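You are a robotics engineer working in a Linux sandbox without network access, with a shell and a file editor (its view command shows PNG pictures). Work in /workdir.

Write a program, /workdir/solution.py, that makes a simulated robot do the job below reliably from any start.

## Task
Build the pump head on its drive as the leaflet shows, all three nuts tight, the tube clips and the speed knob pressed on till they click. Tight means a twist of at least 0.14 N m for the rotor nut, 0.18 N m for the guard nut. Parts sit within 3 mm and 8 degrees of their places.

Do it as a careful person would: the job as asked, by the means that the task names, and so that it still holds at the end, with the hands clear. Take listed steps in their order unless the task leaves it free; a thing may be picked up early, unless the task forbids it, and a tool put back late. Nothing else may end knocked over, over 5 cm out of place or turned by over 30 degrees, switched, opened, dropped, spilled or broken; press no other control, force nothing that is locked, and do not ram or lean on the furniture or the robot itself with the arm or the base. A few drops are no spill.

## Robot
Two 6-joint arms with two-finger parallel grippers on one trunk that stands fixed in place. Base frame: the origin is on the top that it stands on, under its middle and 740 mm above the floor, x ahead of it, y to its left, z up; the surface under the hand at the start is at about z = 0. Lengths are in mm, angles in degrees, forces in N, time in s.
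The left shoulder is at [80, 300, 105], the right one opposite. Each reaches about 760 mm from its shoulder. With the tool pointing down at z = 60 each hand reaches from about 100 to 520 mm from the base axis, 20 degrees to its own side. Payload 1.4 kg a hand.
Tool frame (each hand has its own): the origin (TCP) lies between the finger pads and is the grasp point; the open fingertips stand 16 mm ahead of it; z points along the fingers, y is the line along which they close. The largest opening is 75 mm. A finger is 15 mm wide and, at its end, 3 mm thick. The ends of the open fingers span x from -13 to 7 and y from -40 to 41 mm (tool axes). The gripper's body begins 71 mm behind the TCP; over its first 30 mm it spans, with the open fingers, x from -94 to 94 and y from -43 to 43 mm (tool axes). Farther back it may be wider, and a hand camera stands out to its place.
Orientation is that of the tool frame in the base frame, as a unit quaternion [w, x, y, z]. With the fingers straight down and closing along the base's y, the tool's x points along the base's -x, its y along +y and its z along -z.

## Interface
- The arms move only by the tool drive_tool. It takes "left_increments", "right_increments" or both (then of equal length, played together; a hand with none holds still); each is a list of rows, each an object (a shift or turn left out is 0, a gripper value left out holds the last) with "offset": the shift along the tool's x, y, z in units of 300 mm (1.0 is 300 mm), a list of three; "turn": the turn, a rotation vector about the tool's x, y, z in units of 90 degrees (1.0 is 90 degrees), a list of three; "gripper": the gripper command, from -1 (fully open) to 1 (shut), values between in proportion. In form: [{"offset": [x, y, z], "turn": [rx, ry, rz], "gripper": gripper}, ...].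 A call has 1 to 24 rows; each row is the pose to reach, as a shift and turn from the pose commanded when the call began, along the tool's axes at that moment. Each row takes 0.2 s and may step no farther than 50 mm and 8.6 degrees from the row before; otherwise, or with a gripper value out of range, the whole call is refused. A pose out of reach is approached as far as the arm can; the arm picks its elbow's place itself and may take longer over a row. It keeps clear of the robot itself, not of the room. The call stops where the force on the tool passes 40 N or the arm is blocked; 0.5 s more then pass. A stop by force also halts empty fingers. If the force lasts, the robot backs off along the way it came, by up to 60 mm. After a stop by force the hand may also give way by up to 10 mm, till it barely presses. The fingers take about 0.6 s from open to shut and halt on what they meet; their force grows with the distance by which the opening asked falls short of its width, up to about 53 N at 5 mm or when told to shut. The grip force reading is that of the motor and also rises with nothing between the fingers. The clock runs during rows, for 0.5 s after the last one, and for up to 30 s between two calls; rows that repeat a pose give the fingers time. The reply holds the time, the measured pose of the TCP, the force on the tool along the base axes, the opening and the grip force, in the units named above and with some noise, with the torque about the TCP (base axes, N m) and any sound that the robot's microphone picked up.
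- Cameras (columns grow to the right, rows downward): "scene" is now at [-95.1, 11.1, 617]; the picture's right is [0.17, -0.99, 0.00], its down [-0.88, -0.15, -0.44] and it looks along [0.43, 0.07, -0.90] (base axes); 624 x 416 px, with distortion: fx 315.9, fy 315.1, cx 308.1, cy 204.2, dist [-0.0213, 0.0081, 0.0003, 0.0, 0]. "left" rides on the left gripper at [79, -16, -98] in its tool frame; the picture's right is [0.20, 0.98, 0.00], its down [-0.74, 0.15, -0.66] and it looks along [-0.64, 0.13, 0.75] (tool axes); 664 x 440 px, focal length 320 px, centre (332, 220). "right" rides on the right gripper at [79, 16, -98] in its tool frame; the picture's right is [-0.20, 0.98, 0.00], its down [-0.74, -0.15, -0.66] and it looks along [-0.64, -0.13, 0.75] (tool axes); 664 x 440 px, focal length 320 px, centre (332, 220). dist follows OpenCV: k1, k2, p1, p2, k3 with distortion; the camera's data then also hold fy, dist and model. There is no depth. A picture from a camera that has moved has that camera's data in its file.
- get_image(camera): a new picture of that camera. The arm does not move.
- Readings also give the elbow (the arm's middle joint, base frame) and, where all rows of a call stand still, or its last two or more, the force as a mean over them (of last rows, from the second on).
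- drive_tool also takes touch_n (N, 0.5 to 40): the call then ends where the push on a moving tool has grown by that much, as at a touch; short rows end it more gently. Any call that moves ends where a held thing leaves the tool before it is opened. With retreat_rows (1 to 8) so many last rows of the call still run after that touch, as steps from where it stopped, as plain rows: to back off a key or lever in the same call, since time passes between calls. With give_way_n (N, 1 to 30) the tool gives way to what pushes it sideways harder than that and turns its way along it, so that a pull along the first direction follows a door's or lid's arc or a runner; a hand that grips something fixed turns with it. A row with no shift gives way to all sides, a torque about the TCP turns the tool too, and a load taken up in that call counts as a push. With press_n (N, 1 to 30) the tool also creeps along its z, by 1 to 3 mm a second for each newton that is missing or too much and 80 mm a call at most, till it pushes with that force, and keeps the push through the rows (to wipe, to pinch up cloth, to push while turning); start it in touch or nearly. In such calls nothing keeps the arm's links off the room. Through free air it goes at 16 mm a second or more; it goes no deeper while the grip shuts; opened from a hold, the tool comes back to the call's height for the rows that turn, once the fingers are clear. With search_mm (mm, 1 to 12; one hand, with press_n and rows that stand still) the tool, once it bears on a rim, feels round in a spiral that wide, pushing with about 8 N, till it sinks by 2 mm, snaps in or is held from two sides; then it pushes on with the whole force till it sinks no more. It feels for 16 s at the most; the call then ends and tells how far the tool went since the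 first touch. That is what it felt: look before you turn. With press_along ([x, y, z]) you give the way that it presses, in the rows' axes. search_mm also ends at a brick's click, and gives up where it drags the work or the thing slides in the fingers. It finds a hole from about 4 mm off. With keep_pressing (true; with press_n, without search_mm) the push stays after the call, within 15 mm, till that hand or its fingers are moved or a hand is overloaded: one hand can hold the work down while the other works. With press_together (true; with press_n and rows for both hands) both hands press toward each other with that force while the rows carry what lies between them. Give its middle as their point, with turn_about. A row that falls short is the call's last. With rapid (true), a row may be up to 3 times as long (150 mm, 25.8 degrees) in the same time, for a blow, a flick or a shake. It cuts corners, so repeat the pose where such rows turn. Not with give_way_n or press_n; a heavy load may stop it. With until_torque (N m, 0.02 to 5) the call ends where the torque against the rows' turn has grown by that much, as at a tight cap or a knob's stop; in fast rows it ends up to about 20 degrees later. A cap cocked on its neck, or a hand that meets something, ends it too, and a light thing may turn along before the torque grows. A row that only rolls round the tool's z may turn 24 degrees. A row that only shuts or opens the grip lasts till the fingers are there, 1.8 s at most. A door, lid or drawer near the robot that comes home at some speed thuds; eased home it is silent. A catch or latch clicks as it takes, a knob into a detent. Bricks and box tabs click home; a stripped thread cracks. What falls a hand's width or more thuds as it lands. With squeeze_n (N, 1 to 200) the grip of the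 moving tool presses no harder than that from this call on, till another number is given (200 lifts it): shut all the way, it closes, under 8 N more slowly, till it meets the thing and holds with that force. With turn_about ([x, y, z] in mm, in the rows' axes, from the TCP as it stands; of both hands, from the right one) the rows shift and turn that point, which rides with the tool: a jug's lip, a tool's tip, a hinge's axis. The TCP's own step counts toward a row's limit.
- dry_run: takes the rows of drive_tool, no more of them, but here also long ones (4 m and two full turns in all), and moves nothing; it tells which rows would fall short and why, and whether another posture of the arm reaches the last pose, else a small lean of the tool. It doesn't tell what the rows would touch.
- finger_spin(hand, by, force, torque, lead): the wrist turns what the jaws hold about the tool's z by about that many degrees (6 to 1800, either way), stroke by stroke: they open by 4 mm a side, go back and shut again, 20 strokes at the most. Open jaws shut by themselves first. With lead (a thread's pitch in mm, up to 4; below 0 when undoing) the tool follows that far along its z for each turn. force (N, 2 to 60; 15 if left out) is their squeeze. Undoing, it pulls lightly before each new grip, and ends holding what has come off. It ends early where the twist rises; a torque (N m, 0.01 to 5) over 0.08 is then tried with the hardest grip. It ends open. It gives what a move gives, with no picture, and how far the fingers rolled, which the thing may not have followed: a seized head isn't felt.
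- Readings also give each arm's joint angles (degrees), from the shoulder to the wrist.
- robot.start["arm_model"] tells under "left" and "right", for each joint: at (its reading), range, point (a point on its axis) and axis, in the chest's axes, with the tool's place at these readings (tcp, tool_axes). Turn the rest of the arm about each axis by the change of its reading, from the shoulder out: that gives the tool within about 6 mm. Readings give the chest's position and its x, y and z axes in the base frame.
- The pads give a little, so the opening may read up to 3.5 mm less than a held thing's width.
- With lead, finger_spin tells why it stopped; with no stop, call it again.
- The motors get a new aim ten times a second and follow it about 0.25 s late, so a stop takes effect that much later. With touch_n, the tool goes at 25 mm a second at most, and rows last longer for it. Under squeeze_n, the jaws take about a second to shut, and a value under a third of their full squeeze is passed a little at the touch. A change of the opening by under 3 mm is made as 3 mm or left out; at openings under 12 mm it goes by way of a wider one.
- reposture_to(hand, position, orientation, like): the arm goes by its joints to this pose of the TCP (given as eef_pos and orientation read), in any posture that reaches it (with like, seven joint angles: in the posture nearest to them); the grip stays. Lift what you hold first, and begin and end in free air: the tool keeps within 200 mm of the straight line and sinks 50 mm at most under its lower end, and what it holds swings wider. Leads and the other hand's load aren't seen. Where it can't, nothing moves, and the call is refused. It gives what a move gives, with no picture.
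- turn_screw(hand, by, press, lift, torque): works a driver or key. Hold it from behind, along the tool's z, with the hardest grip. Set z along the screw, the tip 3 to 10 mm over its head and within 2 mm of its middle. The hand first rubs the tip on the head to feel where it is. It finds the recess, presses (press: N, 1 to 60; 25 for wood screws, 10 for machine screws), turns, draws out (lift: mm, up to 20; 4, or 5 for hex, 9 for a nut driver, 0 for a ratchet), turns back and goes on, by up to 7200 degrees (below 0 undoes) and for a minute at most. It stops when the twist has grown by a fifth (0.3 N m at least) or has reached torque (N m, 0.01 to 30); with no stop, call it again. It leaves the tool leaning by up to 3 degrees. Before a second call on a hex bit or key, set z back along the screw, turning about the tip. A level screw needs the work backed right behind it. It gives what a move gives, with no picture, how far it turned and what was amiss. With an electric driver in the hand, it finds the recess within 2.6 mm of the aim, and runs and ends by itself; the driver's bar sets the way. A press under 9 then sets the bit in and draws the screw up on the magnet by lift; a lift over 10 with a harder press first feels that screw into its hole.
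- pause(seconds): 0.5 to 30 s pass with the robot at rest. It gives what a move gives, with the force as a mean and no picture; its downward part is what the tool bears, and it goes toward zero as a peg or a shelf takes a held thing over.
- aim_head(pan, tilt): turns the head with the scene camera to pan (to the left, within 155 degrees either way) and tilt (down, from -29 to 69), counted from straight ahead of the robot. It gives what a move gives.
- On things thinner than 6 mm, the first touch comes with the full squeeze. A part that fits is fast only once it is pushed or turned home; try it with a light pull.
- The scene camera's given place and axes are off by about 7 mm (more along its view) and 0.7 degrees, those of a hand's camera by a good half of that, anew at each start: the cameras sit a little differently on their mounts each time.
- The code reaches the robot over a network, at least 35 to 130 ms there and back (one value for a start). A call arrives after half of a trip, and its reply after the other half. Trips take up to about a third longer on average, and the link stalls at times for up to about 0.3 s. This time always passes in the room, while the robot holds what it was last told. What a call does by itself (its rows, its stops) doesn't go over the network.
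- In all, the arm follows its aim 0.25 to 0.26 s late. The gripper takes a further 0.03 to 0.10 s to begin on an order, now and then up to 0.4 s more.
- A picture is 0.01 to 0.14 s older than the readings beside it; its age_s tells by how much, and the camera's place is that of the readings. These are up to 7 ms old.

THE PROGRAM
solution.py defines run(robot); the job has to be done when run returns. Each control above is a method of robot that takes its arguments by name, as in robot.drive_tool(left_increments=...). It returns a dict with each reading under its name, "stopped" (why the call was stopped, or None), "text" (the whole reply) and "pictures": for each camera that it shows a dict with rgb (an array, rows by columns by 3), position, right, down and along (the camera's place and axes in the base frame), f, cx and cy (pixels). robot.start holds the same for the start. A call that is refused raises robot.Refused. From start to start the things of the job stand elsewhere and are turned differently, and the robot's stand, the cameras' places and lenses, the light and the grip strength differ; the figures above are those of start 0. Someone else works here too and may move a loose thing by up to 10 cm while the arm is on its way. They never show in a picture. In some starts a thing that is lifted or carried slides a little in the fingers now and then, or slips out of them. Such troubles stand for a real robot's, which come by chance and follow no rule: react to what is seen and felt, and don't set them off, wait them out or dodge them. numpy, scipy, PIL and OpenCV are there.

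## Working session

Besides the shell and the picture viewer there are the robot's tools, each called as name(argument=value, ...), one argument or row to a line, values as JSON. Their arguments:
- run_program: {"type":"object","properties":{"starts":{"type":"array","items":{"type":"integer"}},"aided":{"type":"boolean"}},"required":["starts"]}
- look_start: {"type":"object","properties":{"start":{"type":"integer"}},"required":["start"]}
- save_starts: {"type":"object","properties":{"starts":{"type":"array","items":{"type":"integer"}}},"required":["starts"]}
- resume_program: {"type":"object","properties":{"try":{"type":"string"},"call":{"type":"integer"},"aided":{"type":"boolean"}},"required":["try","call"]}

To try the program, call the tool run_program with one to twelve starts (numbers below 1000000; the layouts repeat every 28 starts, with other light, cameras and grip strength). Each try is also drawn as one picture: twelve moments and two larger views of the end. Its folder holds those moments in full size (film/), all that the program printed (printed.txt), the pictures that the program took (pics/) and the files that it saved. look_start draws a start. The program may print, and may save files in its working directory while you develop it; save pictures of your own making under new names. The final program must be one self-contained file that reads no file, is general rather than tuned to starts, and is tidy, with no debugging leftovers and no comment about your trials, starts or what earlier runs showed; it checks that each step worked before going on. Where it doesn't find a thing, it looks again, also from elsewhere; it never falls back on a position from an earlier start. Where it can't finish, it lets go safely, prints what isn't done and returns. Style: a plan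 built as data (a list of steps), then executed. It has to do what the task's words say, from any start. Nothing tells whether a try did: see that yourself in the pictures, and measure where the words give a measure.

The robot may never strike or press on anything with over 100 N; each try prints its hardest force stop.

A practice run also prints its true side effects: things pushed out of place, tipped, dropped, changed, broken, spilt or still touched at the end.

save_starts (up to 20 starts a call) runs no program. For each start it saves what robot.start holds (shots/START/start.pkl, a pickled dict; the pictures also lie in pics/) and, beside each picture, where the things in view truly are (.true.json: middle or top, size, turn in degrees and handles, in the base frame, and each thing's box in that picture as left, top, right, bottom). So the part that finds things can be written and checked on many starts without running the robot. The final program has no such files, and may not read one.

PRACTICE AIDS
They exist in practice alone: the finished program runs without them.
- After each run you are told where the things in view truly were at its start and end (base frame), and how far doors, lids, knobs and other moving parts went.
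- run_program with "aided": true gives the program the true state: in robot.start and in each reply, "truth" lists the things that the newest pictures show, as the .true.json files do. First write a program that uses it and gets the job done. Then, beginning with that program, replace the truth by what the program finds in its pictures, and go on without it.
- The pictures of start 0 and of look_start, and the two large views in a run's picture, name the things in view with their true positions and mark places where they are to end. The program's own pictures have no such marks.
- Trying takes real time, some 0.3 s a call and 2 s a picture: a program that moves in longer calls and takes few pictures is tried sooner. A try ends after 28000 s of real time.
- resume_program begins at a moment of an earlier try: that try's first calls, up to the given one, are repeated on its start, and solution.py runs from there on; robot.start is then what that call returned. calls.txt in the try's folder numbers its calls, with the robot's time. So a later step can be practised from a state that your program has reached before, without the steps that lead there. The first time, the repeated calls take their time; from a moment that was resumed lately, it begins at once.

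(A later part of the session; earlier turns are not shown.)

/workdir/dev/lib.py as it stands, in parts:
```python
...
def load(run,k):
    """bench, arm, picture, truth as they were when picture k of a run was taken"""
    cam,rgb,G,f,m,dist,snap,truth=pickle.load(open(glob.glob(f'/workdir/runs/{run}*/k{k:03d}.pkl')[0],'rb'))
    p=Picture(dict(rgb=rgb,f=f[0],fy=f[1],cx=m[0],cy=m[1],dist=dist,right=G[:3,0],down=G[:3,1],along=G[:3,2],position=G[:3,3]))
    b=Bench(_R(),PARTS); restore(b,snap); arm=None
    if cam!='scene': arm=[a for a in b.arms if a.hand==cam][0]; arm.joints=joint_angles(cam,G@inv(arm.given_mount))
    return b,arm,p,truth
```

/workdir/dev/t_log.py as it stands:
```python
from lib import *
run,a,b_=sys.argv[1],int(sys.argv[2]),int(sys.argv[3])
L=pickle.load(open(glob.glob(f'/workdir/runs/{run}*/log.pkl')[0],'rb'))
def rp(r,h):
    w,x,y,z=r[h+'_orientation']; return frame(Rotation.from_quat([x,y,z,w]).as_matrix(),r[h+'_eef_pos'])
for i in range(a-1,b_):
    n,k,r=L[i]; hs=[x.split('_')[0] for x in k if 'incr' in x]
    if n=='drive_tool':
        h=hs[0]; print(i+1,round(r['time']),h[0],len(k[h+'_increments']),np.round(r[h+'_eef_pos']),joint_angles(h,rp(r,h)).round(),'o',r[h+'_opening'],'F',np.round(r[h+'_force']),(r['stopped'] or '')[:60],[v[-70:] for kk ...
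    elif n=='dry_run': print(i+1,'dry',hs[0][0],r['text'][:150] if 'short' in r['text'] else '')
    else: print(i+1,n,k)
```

```bash
cd /workdir && awk '/CHECKPOINT 6 /,/CHECKPOINT 5 /' runs/023_start381/notes.txt | grep -v "see . drive\|see . leaflet\|see . board\|see . rack" | cut -c1-200 | head -64
```

```text
[533 t830 p123] CHECKPOINT 6 533 cpu 139
[538 t837 p124]    identify blue clip True [('blue clip', 0.76, 0.71, 1.0, 0)] True [ 589.7 -176.6    7.6] tilt 90.0
[538 t837 p124] cost 86.0
[538 t837 p124] leg right (30, (0, 0, 15), 25, 9) 0 7 0 [212.1  -79.55   7.65]
[545 t851 p125]    see r blue clip True 0.64 1.0 [ 0.4 -0.6  2.3  0.1  1.   0.6]
[553 t861 p125] closed in [-0.79 -1.45  1.09  0.3  -0.56  0.3 ] [-0.8, -0.3, 0.7]
[556 t865 p126]    see r blue clip True 0.71 0.8 [ 0.3 -0.7 -0.1  0.4  0.  -2.1]
[561 t875 p126] set down [-24.12  -4.15  -5.61   1.    -4.9   -0.36] [-3.4, -2.7, 14.9]
[566 t880 p127]    identify blue clip True [('blue clip', 0.75, 0.66, 1.0, 0)] True [240.4 -71.5   7.6] tilt 91.0
[566 t880 p127]    identify red clip False [('red clip', 0.26, 0.23, 0.11, 0)] None [ 164.3 -148.6    9.7] tilt 0.0
[566 t880 p127] cost 49.0
[566 t880 p127] leg right (20, (0, 0, 20), 70, 4) 0 7 0 [349.68 155.95  56.3 ]
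[573 t890 p128]    see r blue clip True 0.69 1.0 [ 0.9 -2.3  0.8  0.3  0.3  0.1]
[575 t893 p128] closed in [ 0.02  0.03 -0.62 -0.15  0.01  0.17] [-0.1, -0.5, -0.5]
[578 t897 p128] SETBACK the fingers have not closed on the blue clip 
[582 t900 p129]    identify blue clip True [('blue clip', 0.75, 0.72, 1.0, 0)] True [241.1 -71.6   7.6] tilt 90.0
[582 t900 p129]    identify red clip False [('red clip', 0.28, 0.21, 0.31, 0)] None [ 164.3 -148.6    9.7] tilt 0.0
[582 t900 p129] cost 58.0
[582 t900 p129] leg right (20, (0, 0, 20), 70, 8) 0 7 0 [349.63 156.    56.3 ]
[588 t906 p130]    see r blue clip True 0.67 1.0 [ 0.4 -2.4 -0.6 -0.3 -0.2  0.3]
[589 t908 p130] closed in [-0.49  0.26 -0.15  0.24  0.    0.34] [-0.1, 0.2, 0.1]
[592 t912 p130] SETBACK the fingers have not closed on the blue clip 
[596 t915 p131]    identify blue clip True [('blue clip', 0.7, 0.68, 1.0, 0)] True [241.3 -71.7   7.7] tilt 90.0
[596 t915 p131]    identify red clip False [('red clip', 0.25, 0.23, 0.26, 0)] None [ 164.3 -148.6    9.7] tilt 0.0
[596 t915 p131] cost 65.0
[596 t915 p131] leg right (20, (0, 0, 20), 70, 4) 0 7 0 [349.6 156.   56.3]
[602 t924 p132]    see r blue clip True 0.69 1.0 [ 1.  -2.4 -0.5 -0.2  0.   0.2]
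[603 t925 p132] closed in [-1.   -0.37 -0.39  0.38 -0.05  0.11] [-0.7, -0.8, 1.0]
[606 t929 p132] SETBACK the fingers have not closed on the blue clip 
[612 t936 p133]    search blue clip:241,-71 red clip:160,-150 guard nut 1:222,-221
[641 t982 p142]    search blue clip:242,-70 red clip:164,-149 guard nut 1:223,-221
[644 t988 p143]    identify blue clip True [('blue clip', 0.78, 0.7, 1.0, 0)] True [241.1 -71.2   7.7] tilt 90.0
[644 t988 p143]    identify red clip True [('red clip', 0.8, 0.71, 1.0, 0)] True [ 168.9 -153.     7.6] tilt 91.0
[644 t988 p143] cost 49.0
[644 t988 p143] leg right (20, (0, 0, 20), 70, 4) 0 7 0 [349.49 156.12  56.3 ]
[650 t994 p144]    see r blue clip True 0.68 1.0 [ 1.1 -2.4 -0.  -0.2  0.1 -0. ]
[652 t996 p144] closed in [-0.87  0.66  0.29 -0.09 -0.14  0.14] [-0.8, -0.5, 0.1]
[655 t1000 p144] SETBACK the fingers have not closed on the blue clip 
[659 t1004 p145]    identify blue clip True [('blue clip', 0.71, 0.68, 1.0, 0)] True [240.8 -71.5   7.6] tilt 90.0
[659 t1004 p145] cost 58.0
[659 t1004 p145] leg right (20, (0, 0, 20), 70, 8) 0 7 0 [349.48 156.16  56.3 ]
[665 t1012 p146]    see r blue clip True 0.68 1.0 [ 0.7 -2.3  0.  -0.4  0.1  0.2]
[666 t1013 p146] closed in [-1.15 -0.6  -0.19  0.28  0.09  0.26] [0.5, 0.7, 0.3]
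[669 t1017 p146] SETBACK the fingers have not closed on the blue clip 
[673 t1020 p147]    identify blue clip True [('blue clip', 0.72, 0.69, 1.0, 0)] True [240.6 -71.5   7.7] tilt 90.0
[673 t1020 p147] cost 66.0
[673 t1020 p147] leg right (20, (0, 0, 20), 70, 4) 0 7 0 [349.46 156.14  56.3 ]
[679 t1029 p148]    see r blue clip True 0.67 1.0 [ 0.6 -2.2  0.5 -0.3 -0.2  0.4]
[680 t1030 p148] closed in [ 0.03  0.28 -0.58 -0.04 -0.3   0.22] [0.8, -0.2, 0.7]
[683 t1034 p148] SETBACK the fingers have not closed on the blue clip 
[687 t1038 p149]    identify blue clip True [('blue clip', 0.72, 0.69, 1.0, 0)] True [240.6 -71.8   7.7] tilt 90.0
[687 t1038 p149] cost 73.0
[687 t1038 p149] leg right (20, (0, 0, 20), 65, 8) 0 7 0 [349.45 156.14  56.3 ]
[693 t1049 p150]    see r blue clip True 0.71 1.0 [ 0.5 -2.4  0.6 -0.6 -0.   0.3]
[694 t1050 p150] closed in [-1.75 -0.65 -0.72  0.33 -0.13  0.32] [-0.8, -0.1, 0.7]
[697 t1054 p150] SETBACK the fingers have not closed on the blue clip 
[701 t1058 p151]    identify blue clip True [('blue clip', 0.73, 0.7, 1.0, 0)] True [240.8 -72.    7.7] tilt 90.0
[701 t1058 p151] cost 78.0
[701 t1058 p151] leg left (20, (0, 0, 20), 95, 4) 0 7 0 [330.   288.1    7.65]
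[710 t1091 p152]    see l blue clip True 0.63 1.0 [ 0.5 -2.3 -0.7  0.4  0.2  0.2]
[712 t1094 p152] closed in [ 0.99 -0.33  0.06 -0.    0.01  0.4 ] [-0.1, -0.3, 0.5]
[715 t1097 p153]    see l blue clip True 0.51 0.74 [-0.4  0.8 -0.2  0.3  0.7  0. ]
[720 t1109 p153] set down [ 0.27  0.52 -0.63 -0.11  0.12  0.19] [-0.5, 0.4, 3.7]
[725 t1113 p154]    identify blue clip True [('blue clip', 0.68, 0.66, 1.0, 0)] True [328.4 303.1   8.5] tilt 89.0
```

```bash
cd /workdir && awk '/CHECKPOINT 6 /,/CHECKPOINT 5 /' runs/023_start384/notes.txt | grep -v "see . drive\|see . leaflet\|see . board\|see . rack" | cut -c1-200 | head -70
```

```text
[698 t1048 p168] CHECKPOINT 6 698 cpu 141
[703 t1056 p169]    identify blue clip None [('blue clip', 0.73, 0.6, 1.0, 0)] True [ 477.9 -144.3    7.3] tilt 0.0
[706 t1062 p170]    identify blue clip True [('blue clip', 0.74, 0.56, 1.0, 0)] True [ 478.1 -146.1    7.6] tilt 91.0
[706 t1062 p170] cost 79.0
[706 t1062 p170] leg right (20, (0, 0, 20), 110, 4) 0 7 0 [187.55 113.1    7.65]
[715 t1086 p171] closed in [-0.67 -0.14  0.02  0.05 -0.06 -0.06] [-0.4, -0.1, 0.6]
[718 t1090 p171] SETBACK the fingers have not closed on the blue clip 
[722 t1093 p172]    identify blue clip False [('blue clip', 0.53, 0.11, 0.54, 0)] None [ 478.1 -146.1    7.6] tilt 91.0
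[725 t1097 p173]    identify blue clip None [('blue clip', 0.5, 0.39, 1.0, 0)] True [ 478.1 -146.1    7.6] tilt 91.0
[728 t1101 p174]    identify blue clip False [('blue clip', 0.16, 0.01, 0.78, 0)] None [ 478.1 -146.1    7.6] tilt 91.0
[732 t1108 p175]    search blue clip:MISSING guard nut 1:145,-19
[735 t1115 p176]    search blue clip:468,-75
[738 t1117 p177]    identify blue clip True [('blue clip', 0.75, 0.66, 1.0, 0)] True [468.7 -76.9   7.6] tilt 90.0
[738 t1117 p177] cost inf
[738 t1117 p177] SETBACK no grasp brings the blue clip to its seat 
[742 t1150 p178]    identify blue clip True [('blue clip', 0.75, 0.65, 1.0, 0)] True [468.9 -77.1   7.6] tilt 90.0
[742 t1150 p178] cost inf
[742 t1150 p178] SETBACK no grasp brings the blue clip to its seat 
[748 t1188 p179]    search guard nut 1:145,-19
[777 t1227 p188]    search guard nut 1:145,-19
[780 t1234 p189]    identify blue clip True [('blue clip', 0.75, 0.66, 1.0, 0)] True [468.7 -77.2   7.7] tilt 90.0
[780 t1234 p189] cost inf
[780 t1234 p189] SETBACK no grasp brings the blue clip to its seat 
[784 t1266 p190]    identify blue clip True [('blue clip', 0.74, 0.65, 1.0, 0)] True [468.6 -77.4   7.7] tilt 90.0
[784 t1266 p190] cost inf
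[784 t1266 p190] SETBACK no grasp brings the blue clip to its seat 
[788 t1299 p191]    identify blue clip True [('blue clip', 0.73, 0.62, 1.0, 0)] True [468.6 -77.5   7.6] tilt 90.0
[788 t1299 p191] cost inf
[788 t1299 p191] SETBACK no grasp brings the blue clip to its seat 
[792 t1331 p192]    identify blue clip True [('blue clip', 0.75, 0.66, 1.0, 0)] True [468.6 -77.6   7.8] tilt 90.0
[792 t1331 p192] cost 220.0
[792 t1331 p192] leg right (20, (0, 0, 20), 100, 8) 20 9.0 0 [136.55  80.1    7.65]
[799 t1369 p193] closed in [-0.57  0.51 -0.69  0.06 -0.26  0.07] [2.5, 1.8, 0.5]
[802 t1372 p194]    see r blue clip True 0.75 0.89 [  0.4   0.3 -10.    0.6   2.9  -0.9]
[807 t1382 p194] set down [ 0.34 -1.02  0.7   0.03  0.    0.2 ] [-0.2, 0.6, 1.2]
[812 t1386 p195]    identify blue clip True [('blue clip', 0.72, 0.67, 1.0, 0)] True [143.3  93.    7.5] tilt 90.0
[812 t1386 p195]    identify guard nut 1 None [None, None] None [145.2 -19.    8. ] tilt 0.0
[812 t1386 p195] cost 48.0
[812 t1386 p195] leg left (20, (0, 0, 20), 65, 4) 0 7 0 [321.75   3.84  56.31]
[821 t1400 p196]    see l blue clip True 0.75 1.0 [-0.1 -1.7  0.7 -0.5 -0.5 -0.1]
[823 t1403 p196] closed in [ 1.94  0.89  0.22 -0.01  0.28  0.25] [-1.4, 1.1, -0.5]
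[826 t1406 p197]    see l blue clip True 0.72 0.74 [-0.3  0.3 -0.5 -0.9  0.  -0.3]
[835 t1421 p199]    twice blue clip [0.61 0.57 0.57 0.57 0.57]
[835 t1421 p199]    moved [-0.1  0.8  0.   0.   0.  -0. ]
[841 t1430 p201]    twice blue clip [0.59 0.57 0.57 0.57 0.57]
[841 t1430 p201]    moved [-0.  0. -0. -0.  0. -0.]
[841 t1430 p201] miss [ 0.73 -0.78 -0.96 -0.15  0.05  0.02]
[845 t1435 p203]    twice blue clip [0.61 0.57 0.57 0.57 0.57]
[845 t1435 p203]    moved [ 0.   0.  -0.   0.1  0.  -0. ]
[845 t1435 p203] miss [ 0.15  0.22  0.02  0.06 -0.03 -0.14]
[846 t1438 p203] down 0 [ 0.34 -0.99 -6.97  0.1   0.07 -0.27] [-0.4, 1.6, 1.0]
[849 t1443 p203] sink -1 [ 0.06  0.23  1.7   0.12 -0.02 -0.34] [-2.2, 1.5, 2.1]
[852 t1446 p204]    see l blue clip True 0.7 0.81 [ 0.5 -2.6  0.4  0.3  0.  -0.4]
[852 t1446 p204] misfit blue clip [0.14 2.06 0.59]
[852 t1446 p204] press with right 30 10 3.1
[861 t1459 p205]    see r blue clip True 0.74 0.9 [ 0.5 -0.6  0.8 -0.3 -0.2  0.9]
[863 t1461 p206]    see r blue clip True 0.7 0.92 [ 0.2 -0.5  0.5 -0.2 -0.2  0.3]
[867 t1465 p206] closed in [-1.13 -1.89 -0.8  -0.04 -0.38  0.23] [1.7, 1.4, 4.8]
[868 t1467 p206] pressed 8 [ 1.51 -1.08  0.17  0.04 -0.35 -0.35] [0.8, 0.4, 7.5] []
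[869 t1469 p206] pressed 14 [ 1.75 -1.31 -0.86 -0.24 -0.18 -0.37] [-0.2, 0.0, 13.0] []
[870 t1470 p206] REPLY drive_tool {'heard': 'snap'}
[870 t1470 p206] pressed 19 [ 1.49 -1.05 -2.46 -0.23 -0.17 -0.51] [1.5, 0.8, 19.6] ['snap']
[873 t1473 p207]    see r blue clip True 0.76 0.96 [ 0.2 -0.5 -0.3 -0.  -0.3  0.3]
[873 t1473 p207] misfit blue clip [0.26 1.08 0.51]
[873 t1473 p207] CHECKPOINT 5 873 cpu 862
```

```bash
cd /workdir/dev && python t_log.py 023_start381 553 580 | cut -c1-130; python - <<'E'
import pickle
for k in (126,127,128):
    T=pickle.load(open(f'/workdir/runs/023_start381/k{k:03d}.pkl','rb'))[-1]
    print(k,[(t['name'],t['centre'],t['yaw'],t['tilt']) for t in T if t['centre'][0]<300 and abs(t['centre'][1])<250])
import cv2,numpy as np
ims=[cv2.resize(cv2.imread(f'/workdir/runs/023_start381/o{k:03d}.jpg'),(664,440),interpolation=cv2.INTER_AREA) for k in (126,127,128,129)]
cv2.imwrite('v.png',np.vstack([np.hstack(ims[:2]),np.hstack(ims[2:])]))
E
```

```text
553 861 r 1 [ 576. -179.   17.] [ 14.  48. -28. -45.  -3.  -1.] o 44.0 F [-1. -0.  1.]  
554 863 r 1 [ 575. -180.   16.] [ 14.  48. -28. -46.  -3.  -1.] o 29.3 F [3. 1. 3.]  
555 865 r 5 [ 574. -181.   57.] [ 14.  48. -36. -36.  -3.  -1.] o 29.3 F [2. 1. 1.]  
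556 get_image {'camera': 'right'}
557 dry r 
558 870 r 18 [ 220. -102.   58.] [ 51. -16.  45. -54.   1.   8.] o 29.3 F [ 0.  0. -0.]  
559 872 r 7 [221. -95.  34.] [ 52. -14.  50. -63.   2.   8.] o 29.3 F [-1.  0.  4.]  
560 873 r 6 [222. -94.  34.] [ 52. -14.  49. -63.   2.   7.] o 29.3 F [-2. -2.  8.]  
561 875 r 5 [231. -84.  31.] [ 52. -13.  51. -68.   1.   7.] o 29.3 F [-3. -3. 15.]  
562 876 r 1 [230. -83.  29.] [ 52. -13.  51. -68.   2.   7.] o 44.2 F [-3. -2. 13.]  
563 878 r 6 [225. -92.  56.] [ 52. -14.  44. -56.   1.   7.] o 44.2 F [ 0. -0. -1.]  
564 dry r 
565 880 r 7 [233. -99.  68.] [ 56.  12.  16. -23.  -3.  34.] o 75.0 F [-1. -2. -0.]  
566 get_image {'camera': 'right'}
567 882 r 1 [234. -98.  68.] [ 56.  12.  15. -23.  -3.  34.] o 34.3 F [-0.  1. -0.]  
568 dry r 
569 886 r 15 [233. -88.  55.] [ 36.  25.   8. -14.  13. -47.] o 34.3 F [-1.  0.  0.]  
570 dry r 
571 888 r 6 [232. -87.  28.] [ 36.  27.  12. -20.  13. -47.] o 34.3 F [-0. -1. -0.]  
572 890 r 7 [238. -82.  32.] [ 36.  26.  11. -20.  13. -47.] o 34.3 F [ 0. -0.  2.]  
573 get_image {'camera': 'right'}
574 892 r 6 [240. -82.  34.] [ 36.  26.  11. -21.  14. -47.] o 34.3 F [ 1.  1. -0.]  
575 893 r 3 [240. -82.  20.] [ 36.  27.  13. -24.  14. -47.] o 34.3 F [-0. -0. -0.]  
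576 894 r 1 [240. -83.  19.] [ 36.  27.  13. -23.  13. -47.] o 23.8 F [-0. -0.  1.]  
577 895 r 1 [240. -83.  19.] [ 36.  27.  13. -23.  13. -47.] o 37.8 F [ 0. -0.  0.]  
578 897 r 4 [240. -84.  60.] [ 36.  24.   7. -14.  13. -47.] o 37.8 F [ 1.  0. -0.]  
579 898 r 3 [240. -85.  86.] [ 36.  23.   3.  -9.  13. -47.] o 37.8 F [-1. -0. -0.]  
580 dry r 
126 [('rotor guard', [210.0, 51.0, 14.0], -92.0, 0), ('guard nut', [212.0, -224.0, 8.0], -40.0, 0), ('red tube clip', [158.0, -157.0, 8.0], -107.0, 90), ('speed knob', [239.0, -91.0, 10.0], 104.0, 0)]
127 [('rotor guard', [210.0, 51.0, 14.0], -92.0, 0), ('guard nut', [212.0, -224.0, 8.0], -40.0, 0), ('blue tube clip', [229.0, -74.0, 8.0], 76.0, 90), ('red tube clip', [158.0, -157.0, 8.0], -107.0, 90), ('speed knob', [260.0, -77.0, 10.0], 105.0, 0), ('guard rest', [210.0, 52.0, 5.0], -92.0, 0)]
128 [('rotor guard', [210.0, 51.0, 14.0], -92.0, 0), ('guard nut', [212.0, -224.0, 8.0], -40.0, 0), ('blue tube clip', [229.0, -74.0, 8.0], 76.0, 90), ('red tube clip', [158.0, -157.0, 8.0], -107.0, 90), ('speed knob', [260.0, -77.0, 10.0], 105.0, 0), ('guard rest', [210.0, 52.0, 5.0], -92.0, 0)]
```

View /workdir/dev/v.png

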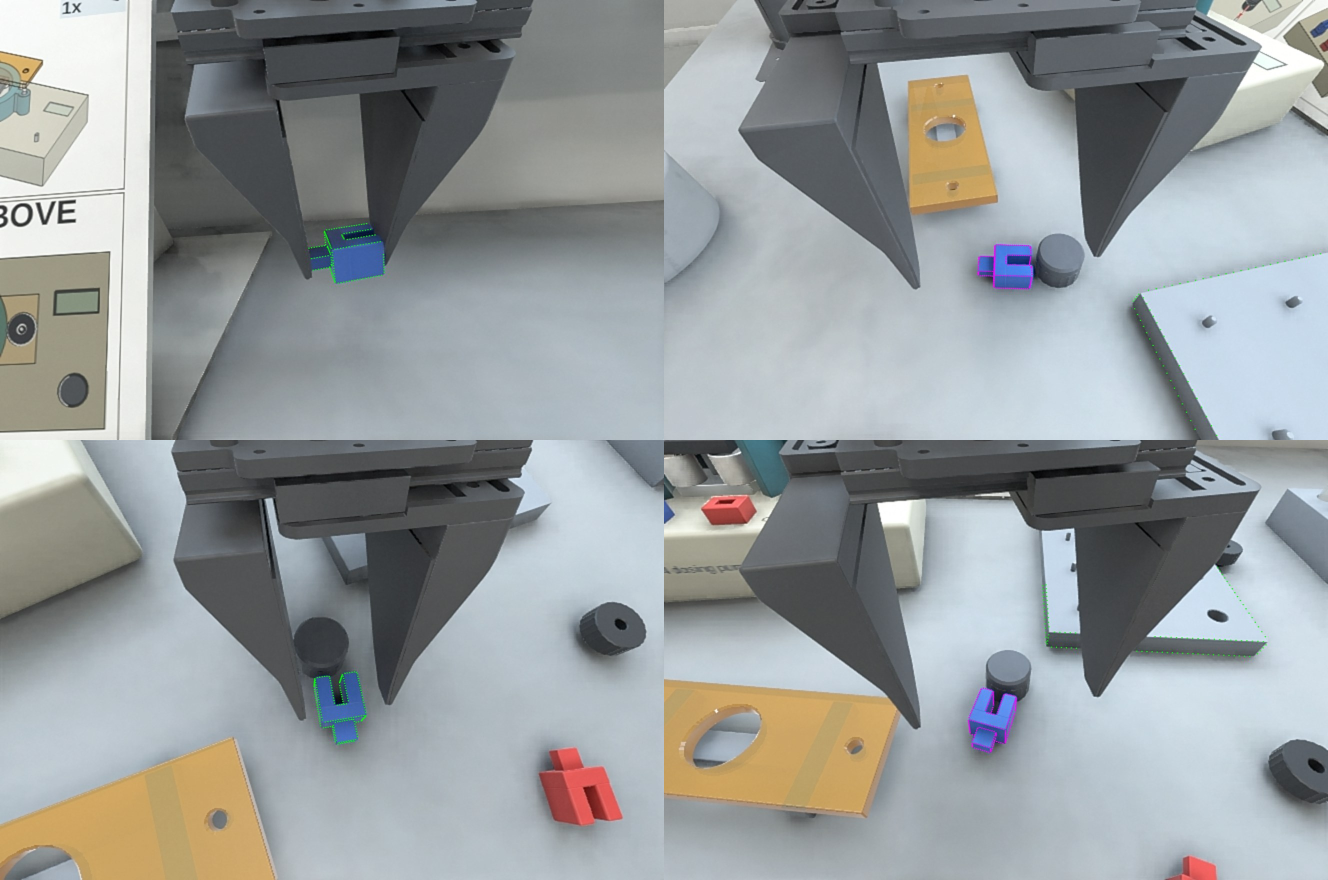

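```bash
cd /workdir && awk '/CHECKPOINT 10 /,/CHECKPOINT 9 /' runs/023_start384/notes.txt | grep -v "see . drive\|see . leaflet\|see . board\|see . rack" | cut -c1-190 | head -42; echo; grep -v "see . drive\|see . leaflet\|see . board\|see . rack" runs/023_start381/notes.txt | cut -c1-250 | head -24
```

```text
[258 t376 p62] CHECKPOINT 10 258 cpu 57
[261 t381 p63]    search roller 4:316,24 plate:426,122 rotor nut:176,-159 track:380,327 blue clip:MISSING guard nut 1:142,-19 guard nut 2:419,-393
[264 t388 p64]    identify roller 4 False [('roller 4', 0.44, 0.2, 0.94, 0)] None [315.8  24.4  66. ] tilt 0.0
[267 t390 p65]    identify roller 4 False [('roller 4', 0.46, 0.35, 0.94, 0)] None [315.8  24.4  66. ] tilt 0.0
[270 t395 p66]    identify roller 4 False [('roller 4', 0.46, 0.27, 0.95, 0)] None [315.8  24.4  66. ] tilt 0.0
[274 t403 p67]    search roller 4:MISSING plate:431,122 rotor nut:176,-159 track:381,327 blue clip:MISSING guard nut 1:142,-19 guard nut 2:417,-393
[277 t411 p68]    search roller 4:386,-140 blue clip:476,-144
[280 t413 p69]    identify roller 4 False [('roller 4', 0.29, 0.14, 0.95, 0)] None [ 385.8 -140.    64. ] tilt 0.0
[283 t418 p70]    identify roller 4 False [('roller 4', 0.34, 0.18, 0.95, 0)] None [ 385.8 -140.    64. ] tilt 0.0
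[286 t423 p71]    identify roller 4 False [('roller 4', 0.29, 0.19, 0.95, 0)] None [ 385.8 -140.    64. ] tilt 0.0
[289 t426 p72]    search roller 4:MISSING plate:432,122 rotor nut:177,-159 track:382,327 blue clip:MISSING guard nut 1:143,-19 guard nut 2:419,-393
[292 t434 p73]    search roller 4:MISSING blue clip:476,-145
[295 t437 p74]    search roller 4:MISSING
[298 t440 p75]    search roller 4:319,-95
[301 t443 p76]    identify roller 4 False [('roller 4', 0.31, 0.15, 0.95, 0)] None [318.9 -95.4  64. ] tilt 0.0
[304 t446 p77]    identify roller 4 False [('roller 4', 0.3, 0.15, 0.86, 0)] None [318.9 -95.4  64. ] tilt 0.0
[307 t452 p78]    identify roller 4 False [('roller 4', 0.33, 0.18, 0.97, 0)] None [318.9 -95.4  64. ] tilt 0.0
[311 t458 p79]    search roller 4:MISSING plate:433,122 rotor nut:177,-159 track:384,327 blue clip:MISSING guard nut 1:143,-19 guard nut 2:419,-393
[314 t466 p80]    search roller 4:MISSING blue clip:MISSING
[319 t476 p81]    search roller 4:MISSING blue clip:MISSING
[324 t485 p82]    search roller 4:359,-78 blue clip:477,-145
[327 t489 p83]    identify roller 4 False [('roller 4', 0.38, 0.11, 0.79, 0)] None [358.5 -77.6  64. ] tilt 0.0
[330 t494 p84]    identify roller 4 None [('roller 4', 0.51, 0.44, 0.51, 0)] True [358.5 -77.6  64. ] tilt 0.0
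[335 t504 p85]    identify roller 4 False [('roller 4', 0.3, 0.04, 0.15, 0)] None [358.5 -77.6  64. ] tilt 0.0
[338 t509 p86]    search roller 4:MISSING plate:434,121 rotor nut:178,-159 track:384,327 blue clip:MISSING guard nut 1:144,-19 guard nut 2:420,-393
[341 t516 p87]    search roller 4:MISSING blue clip:478,-145
[344 t519 p88]    search roller 4:MISSING
[347 t522 p89]    search roller 4:406,-94
[350 t525 p90]    identify roller 4 False [('roller 4', 0.29, 0.17, 0.68, 0)] None [406.1 -94.1  64. ] tilt 0.0
[353 t530 p91]    identify roller 4 False [('roller 4', 0.21, 0.09, 0.95, 0)] None [406.1 -94.1  64. ] tilt 0.0
[356 t534 p92]    identify roller 4 False [('roller 4', 0.4, 0.23, 0.88, 0)] None [406.1 -94.1  64. ] tilt 0.0
[359 t537 p93]    search roller 4:310,51 plate:434,122 rotor nut:178,-158 track:384,327 blue clip:MISSING guard nut 1:144,-19 guard nut 2:419,-393
[362 t545 p94]    identify roller 4 None [('roller 4', 0.62, 0.37, 1.0, 0)] True [309.9  51.3  65.9] tilt 0.0
[367 t554 p95]    identify roller 4 False [('roller 4', 0.39, 0.05, 1.0, 0)] None [309.9  51.3  65.9] tilt 0.0
[370 t557 p96]    identify roller 4 None [('roller 4', 0.48, 0.42, 0.86, 0)] True [309.9  51.3  65.9] tilt 0.0
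[370 t557 p96] SETBACK the roller 4 was not found 
[374 t560 p97]    identify roller 4 False [('roller 4', 0.51, 0.21, 1.0, 0)] None [309.9  51.3  65.9] tilt 0.0
[379 t569 p98]    identify roller 4 False [('roller 4', 0.58, 0.2, 1.0, 0)] None [309.9  51.3  65.9] tilt 0.0
[384 t579 p99]    identify roller 4 False [('roller 4', 0.54, 0.13, 1.0, 0)] None [309.9  51.3  65.9] tilt 0.0
[387 t584 p100]    search roller 4:MISSING plate:429,122 rotor nut:179,-159 track:384,327 blue clip:MISSING guard nut 1:145,-19 guard nut 2:421,-394
[390 t591 p101]    search roller 4:MISSING blue clip:478,-144
[393 t594 p102]    search roller 4:MISSING

[7 t10 p3]    search drive:412,112 leaflet:601,97 board:397,-173 rack:397,-361 rotor:MISSING roller 1:292,-84 roller 2:306,87 roller 3:246,48 roller 4:498,-274 plate:247,363 rotor nut:360,-277 track:545,419 blue clip:600,-183 red clip:170,-150 guard:
[36 t58 p12]    search rotor:MISSING roller 1:291,-85 roller 2:305,87 roller 3:243,52 roller 4:500,-273 plate:243,362 rotor nut:359,-277 track:545,420 blue clip:603,-182 red clip:169,-150 guard:220,54 guard nut 1:225,-221 guard nut 2:406,-253 knob:24
[37 t58 p13]    search rotor:MISSING roller 1:289,-85 roller 2:303,88 roller 3:497,-273 roller 4:MISSING plate:242,362 rotor nut:358,-277 track:543,420 blue clip:601,-181 red clip:164,-148 guard:219,54 guard nut 1:223,-221 guard nut 2:417,-259 knob:2
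[40 t72 p14]    search rotor:MISSING roller 4:MISSING
[43 t76 p15]    search rotor:MISSING roller 4:MISSING
[48 t87 p16]    search rotor:MISSING roller 4:370,14
[53 t96 p17]    search rotor:MISSING
[58 t104 p18]    search rotor:MISSING
[63 t114 p19]    search rotor:MISSING
[66 t117 p20]    search rotor:MISSING
[69 t121 p21]    search rotor:MISSING
[74 t129 p22]    search rotor:MISSING
[79 t137 p23]    search rotor:MISSING
[82 t139 p24]    search rotor:MISSING
[85 t142 p25]    search rotor:MISSING
[85 t142 p25] SETBACK the rotor is nowhere to be seen 
[89 t148 p26]    search rotor:334,509 roller 1:288,-84 roller 2:301,88 roller 3:240,52 roller 4:497,-269 plate:241,362 rotor nut:356,-277 track:548,418 blue clip:600,-181 red clip:164,-149 guard:218,54 guard nut 1:222,-221 guard nut 2:415,-259 knob:2
[92 t154 p27]    identify rotor True [('rotor', 0.58, 0.55, 1.0, 0)] None [329.  504.9  17. ] tilt 2.0
[92 t154 p27] cost 29.0
[92 t154 p27] leg left (50, (0, 0, np.float64(4.682323793166384)), 15, 1.5) 0 7 0 [413.96 139.39  55.  ]
[98 t160 p28]    see l rotor True 0.64 1.0 [ 0.9 -0.1  0.9 -1.2 -0.4 -0.3]
[100 t163 p28] closed in [ 0.78 -0.32  1.01  0.21  0.02 -0.  ] [-1.2, -1.0, -1.1]
[103 t165 p29]    see l rotor True 0.62 0.93 [-1.   0.2 -0.3  0.2 -0.7 -0.2]
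[108 t173 p30]    see l rotor True 0.62 0.93 [-0.3  0.   0.3 -0.  -0.1 -0. ]
```

```bash
cd /workdir && cat src/e_filter.py | sed -n 95,184p
```

```text
        self.update(relation, match.pose, damping @ match.information, damping @ match.pull)


class Thing:
    """A thing on the bench, in a hand or on another thing, which is then its parent."""

    def __init__(self, filter_, name, kind):
        self.filter, self.name, self.kind, self.shape = filter_, name, kind, kind.shape
        self.block = filter_.add(np.zeros(6))
        self.parent, self.anchor = None, None
        self.seen_close, self.seen_from, self.shunned, self.vain_hunts = False, None, [], 0
        self.sightings, self.lost_at, self.chances = [], None, None

    def within_parent(self):
        return Estimate.exact(self.anchor) @ self.filter.twist(self.block)

    def locate(self):
        return self.parent.locate() @ self.within_parent() if self.parent else self.within_parent()

    @property
    def small(self):
        return self.shape.radius < 25

    @property
    def known(self):
        return self.anchor is not None and getattr(self.parent, "known", True)

    @property
    def pose(self):
        return self.locate().pose

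    @property
    def centre(self):
        return apply(self.pose, self.shape.centre)

    @property
    def outposts(self):
        """Some points spread over its outside."""
        corners = self.shape.corners
        return apply(self.pose, corners[np.linspace(0, len(corners) - 1, min(len(corners), 32)).astype(int)]) + UP

    def put(self, pose, sigmas, parent=None):
        """Starts afresh from a pose in the parent's frame."""
        self.parent, self.anchor = parent, pose
        self.filter.renew(self.block, spread_in(pose, self.shape.centre, sigmas))

    def distrust(self):
        """Takes its place for a mere guess."""
        if self.seen_close and self.known:
            self.lost_at, self.chances = self.centre, None
        self.seen_close = False

    def forget(self):
        self.distrust()
        self.parent, self.anchor, self.shunned = None, None, []

    def sighted_again(self, eye, pose):
        """Notes a pose at which it seems to lie, and tells whether it was seen to lie so from elsewhere."""
        earlier = [before for place, before in self.sightings if norm(place - eye) > 50]
        if self.seen_close and self.known:
            earlier.append(self.pose)
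        self.sightings.append((eye, pose))
        gaps = [gap(before @ self.kind.turns, pose) for before in earlier]
        return any(np.any((distances < 6) & (angles < 16)) for distances, angles in gaps)

    def set_loose(self):
        """Takes it to rest where it last was, or somewhere below."""
        self.hand_to(None)
        self.seen_from = self.centre + 500 * UP

    def hand_to(self, parent):
        estimate = parent.locate().inverse() @ self.locate() if parent else self.locate()
        self.filter.rebase(self.block, estimate)
        self.parent, self.anchor = parent, estimate.pose

    def relabel(self, turn):
        """Takes a like turn of the thing for its pose."""
        estimate = self.within_parent() @ Estimate.exact(turn)
        self.filter.rebase(self.block, estimate)
        self.anchor = estimate.pose

    def loosen(self, sigmas, point=None):
        """Allows that it has moved by so much along its parent's axes, and turned so much about a point of its own."""
        point = self.shape.centre if point is None else point
        self.filter.cov[self.block, self.block] += spread_in(self.within_parent().pose, point, sigmas)

    def pin(self, pose, sigmas, point=None):
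        """Takes in that it lies at a pose in its parent's frame, within the sigmas."""
        point = self.shape.centre if point is None else point
        self.filter.update(self.within_parent, pose, inv(spread_in(pose, point, sigmas)))
```

```bash
cd /workdir && awk '/CHECKPOINT 10 /,/CHECKPOINT 9 /' runs/023_start384/notes.txt | grep -v "see . drive\|see . leaflet\|see . board\|see . rack" | cut -c1-190 | sed -n 43,62p; grep -n "search\|SETBACK\|leg" runs/023_start384/notes.txt | head -14 | cut -c1-330; cd dev; python - <<'E'
import pickle
for k in (63,67,100):
    T=pickle.load(open(f'/workdir/runs/023_start384/k{k:03d}.pkl','rb'))[-1]
    print(k,[(t['name'],t['centre'],t['yaw'],t['tilt']) for t in T if t['name']=='roller'])
import cv2,numpy as np
cv2.imwrite('v.png',cv2.imread(f'/workdir/runs/023_start384/o067.jpg'))
E
```

```text
[396 t597 p103]    search roller 4:355,-193
[399 t599 p104]    identify roller 4 True [('roller 4', 0.75, 0.65, 0.88, 0)] True [ 354.2 -192.2   11. ] tilt 90.0
[399 t599 p104] cost 88.0
[399 t599 p104] leg right (22, (0, 0, 10), -100, 8) 0 3 -30 [ 312.  -396.    -0.4]
[405 t624 p105]    see r roller 4 True 0.76 1.0 [ 1.2  0.8  0.8 -0.   0.4 -0.1]
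[406 t625 p105] closed in [-0.02  0.19  0.33 -0.06 -0.09  0.35] [1.4, 0.3, -0.4]
[409 t628 p106]    see r roller 4 True 0.68 0.7 [ 0.3 -0.1  0.3 -0.1  0.8  0. ]
[413 t635 p106] set down [ 1.65 -0.07 -0.86  0.05  0.18  0.33] [0.0, 1.0, -0.7]
[418 t641 p107]    identify roller 4 True [('roller 4', 0.71, 0.65, 1.0, 0)] True [ 309.  -397.4    8.6] tilt 1.0
[418 t641 p107]    identify guard nut 2 True [('knob', 0.66, 0.58, 0.99, 1), ('guard nut 2', 0.83, 0.77, 0.97, 1)] True [ 420.8 -394.     8. ] tilt 1.0
[418 t641 p107] cost 29.0
[418 t641 p107] leg right (22, (0, 0, 10), 15, 1.5) 0 7 0 [401.62  -4.17  63.04]
[424 t647 p108]    see r roller 4 True 0.63 1.0 [-0.9 -0.5  0.2 -0.6 -0.2 -0. ]
[425 t649 p108] closed in [ 0.28 -0.01 -0.03 -0.01 -0.04  0.13] [0.0, 0.3, -0.1]
[428 t652 p109]    see r roller 4 True 0.55 0.56 [-1.   0.1  0.6 -0.1 -0.6  0. ]
[436 t664 p111]    see r rotor True 0.71 0.44 [ 0.5  0.  -0.7  0.  -0.  -0.2]
[436 t664 p111]    see l rotor True 0.56 0.54 [ 0.5 -1.2  0.   0.  -0.  -0. ]
[436 t664 p111]    twice roller 4 [0.52 0.48 0.51 0.51 0.52]
[436 t664 p111]    moved [-0.4 -0.1  0.3 -0.2  3.1  0. ]
[442 t673 p113]    see r rotor True 0.7 0.42 [ 0.5  0.1 -0.5 -0.  -0.1 -0.2]
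1:[7 t10 p3]    search drive:370,-55 leaflet:584,-10 board:389,-280 rack:392,-472 rotor:317,203 roller 1:256,89 roller 2:234,-338 roller 3:549,-295 roller 4:259,-251 plate:431,122 rotor nut:172,-155 track:381,328 blue clip:MISSING red clip:226,-253 guard:224,-44 guard nut 1:137,-16 guard nut 2:413,-385 knob:182,-229
30:[36 t54 p12]    search rotor:317,203 roller 1:261,83 roller 2:237,-344 roller 3:560,-308 roller 4:263,-257 plate:426,122 rotor nut:177,-160 track:380,327 blue clip:MISSING red clip:236,-270 guard:225,-40 guard nut 1:142,-20 guard nut 2:419,-394 knob:186,-234
34:[39 t62 p13] leg left (50, (0, 0, np.float64(5.747018701314547)), 25, 1.5) 0 7 0 [381.02 -21.66  55.  ]
54:[68 t99 p19] leg right (22, (0, 0, 10), 15, 1.5) 0 7 0 [362.88 -39.69  63.  ]
106:[122 t173 p33] leg right (22, (0, 0, 10), 20, 1.5) 0 7 0 [362.52  -3.83  62.94]
111:[135 t190 p35] SETBACK the roller 2 has slipped out of the fingers 
129:[150 t208 p39]    search roller 2:554,-302 roller 3:262,-256 roller 4:MISSING plate:426,122 rotor nut:176,-159 track:380,327 blue clip:MISSING guard nut 1:142,-19 guard nut 2:418,-393 knob:186,-233
132:[153 t214 p40] leg right (22, (0, 0, 10), 20, 1.5) 0 7 0 [362.98  -4.17  62.94]
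167:[195 t273 p50] leg right (22, (0, 0, 10), 75, 4) 0 7 -30 [144.   90.   -0.4]
175:[215 t314 p53] leg left (22, (0, 0, 10), 20, 1.5) 0 7 0 [399.39 -39.8   63.17]
211:[261 t381 p63]    search roller 4:316,24 plate:426,122 rotor nut:176,-159 track:380,327 blue clip:MISSING guard nut 1:142,-19 guard nut 2:419,-393
226:[274 t403 p67]    search roller 4:MISSING plate:431,122 rotor nut:176,-159 track:381,327 blue clip:MISSING guard nut 1:142,-19 guard nut 2:417,-393
227:[277 t411 p68]    search roller 4:386,-140 blue clip:476,-144
242:[289 t426 p72]    search roller 4:MISSING plate:432,122 rotor nut:177,-159 track:382,327 blue clip:MISSING guard nut 1:143,-19 guard nut 2:419,-393
63 [('roller', [393.0, -36.0, 72.0], 37.0, 180), ('roller', [358.0, -36.0, 72.0], 68.0, 0), ('roller', [358.0, -1.0, 72.0], 173.0, 0), ('roller', [347.0, -188.0, 10.0], -148.0, 90)]
67 [('roller', [393.0, -36.0, 72.0], 37.0, 180), ('roller', [358.0, -36.0, 72.0], 68.0, 0), ('roller', [358.0, -1.0, 72.0], 173.0, 0), ('roller', [347.0, -188.0, 10.0], -148.0, 90)]
100 [('roller', [393.0, -36.0, 72.0], 37.0, 180), ('roller', [358.0, -36.0, 72.0], 68.0, 0), ('roller', [358.0, -1.0, 72.0], 173.0, 0), ('roller', [347.0, -188.0, 10.0], -148.0, 90)]
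```

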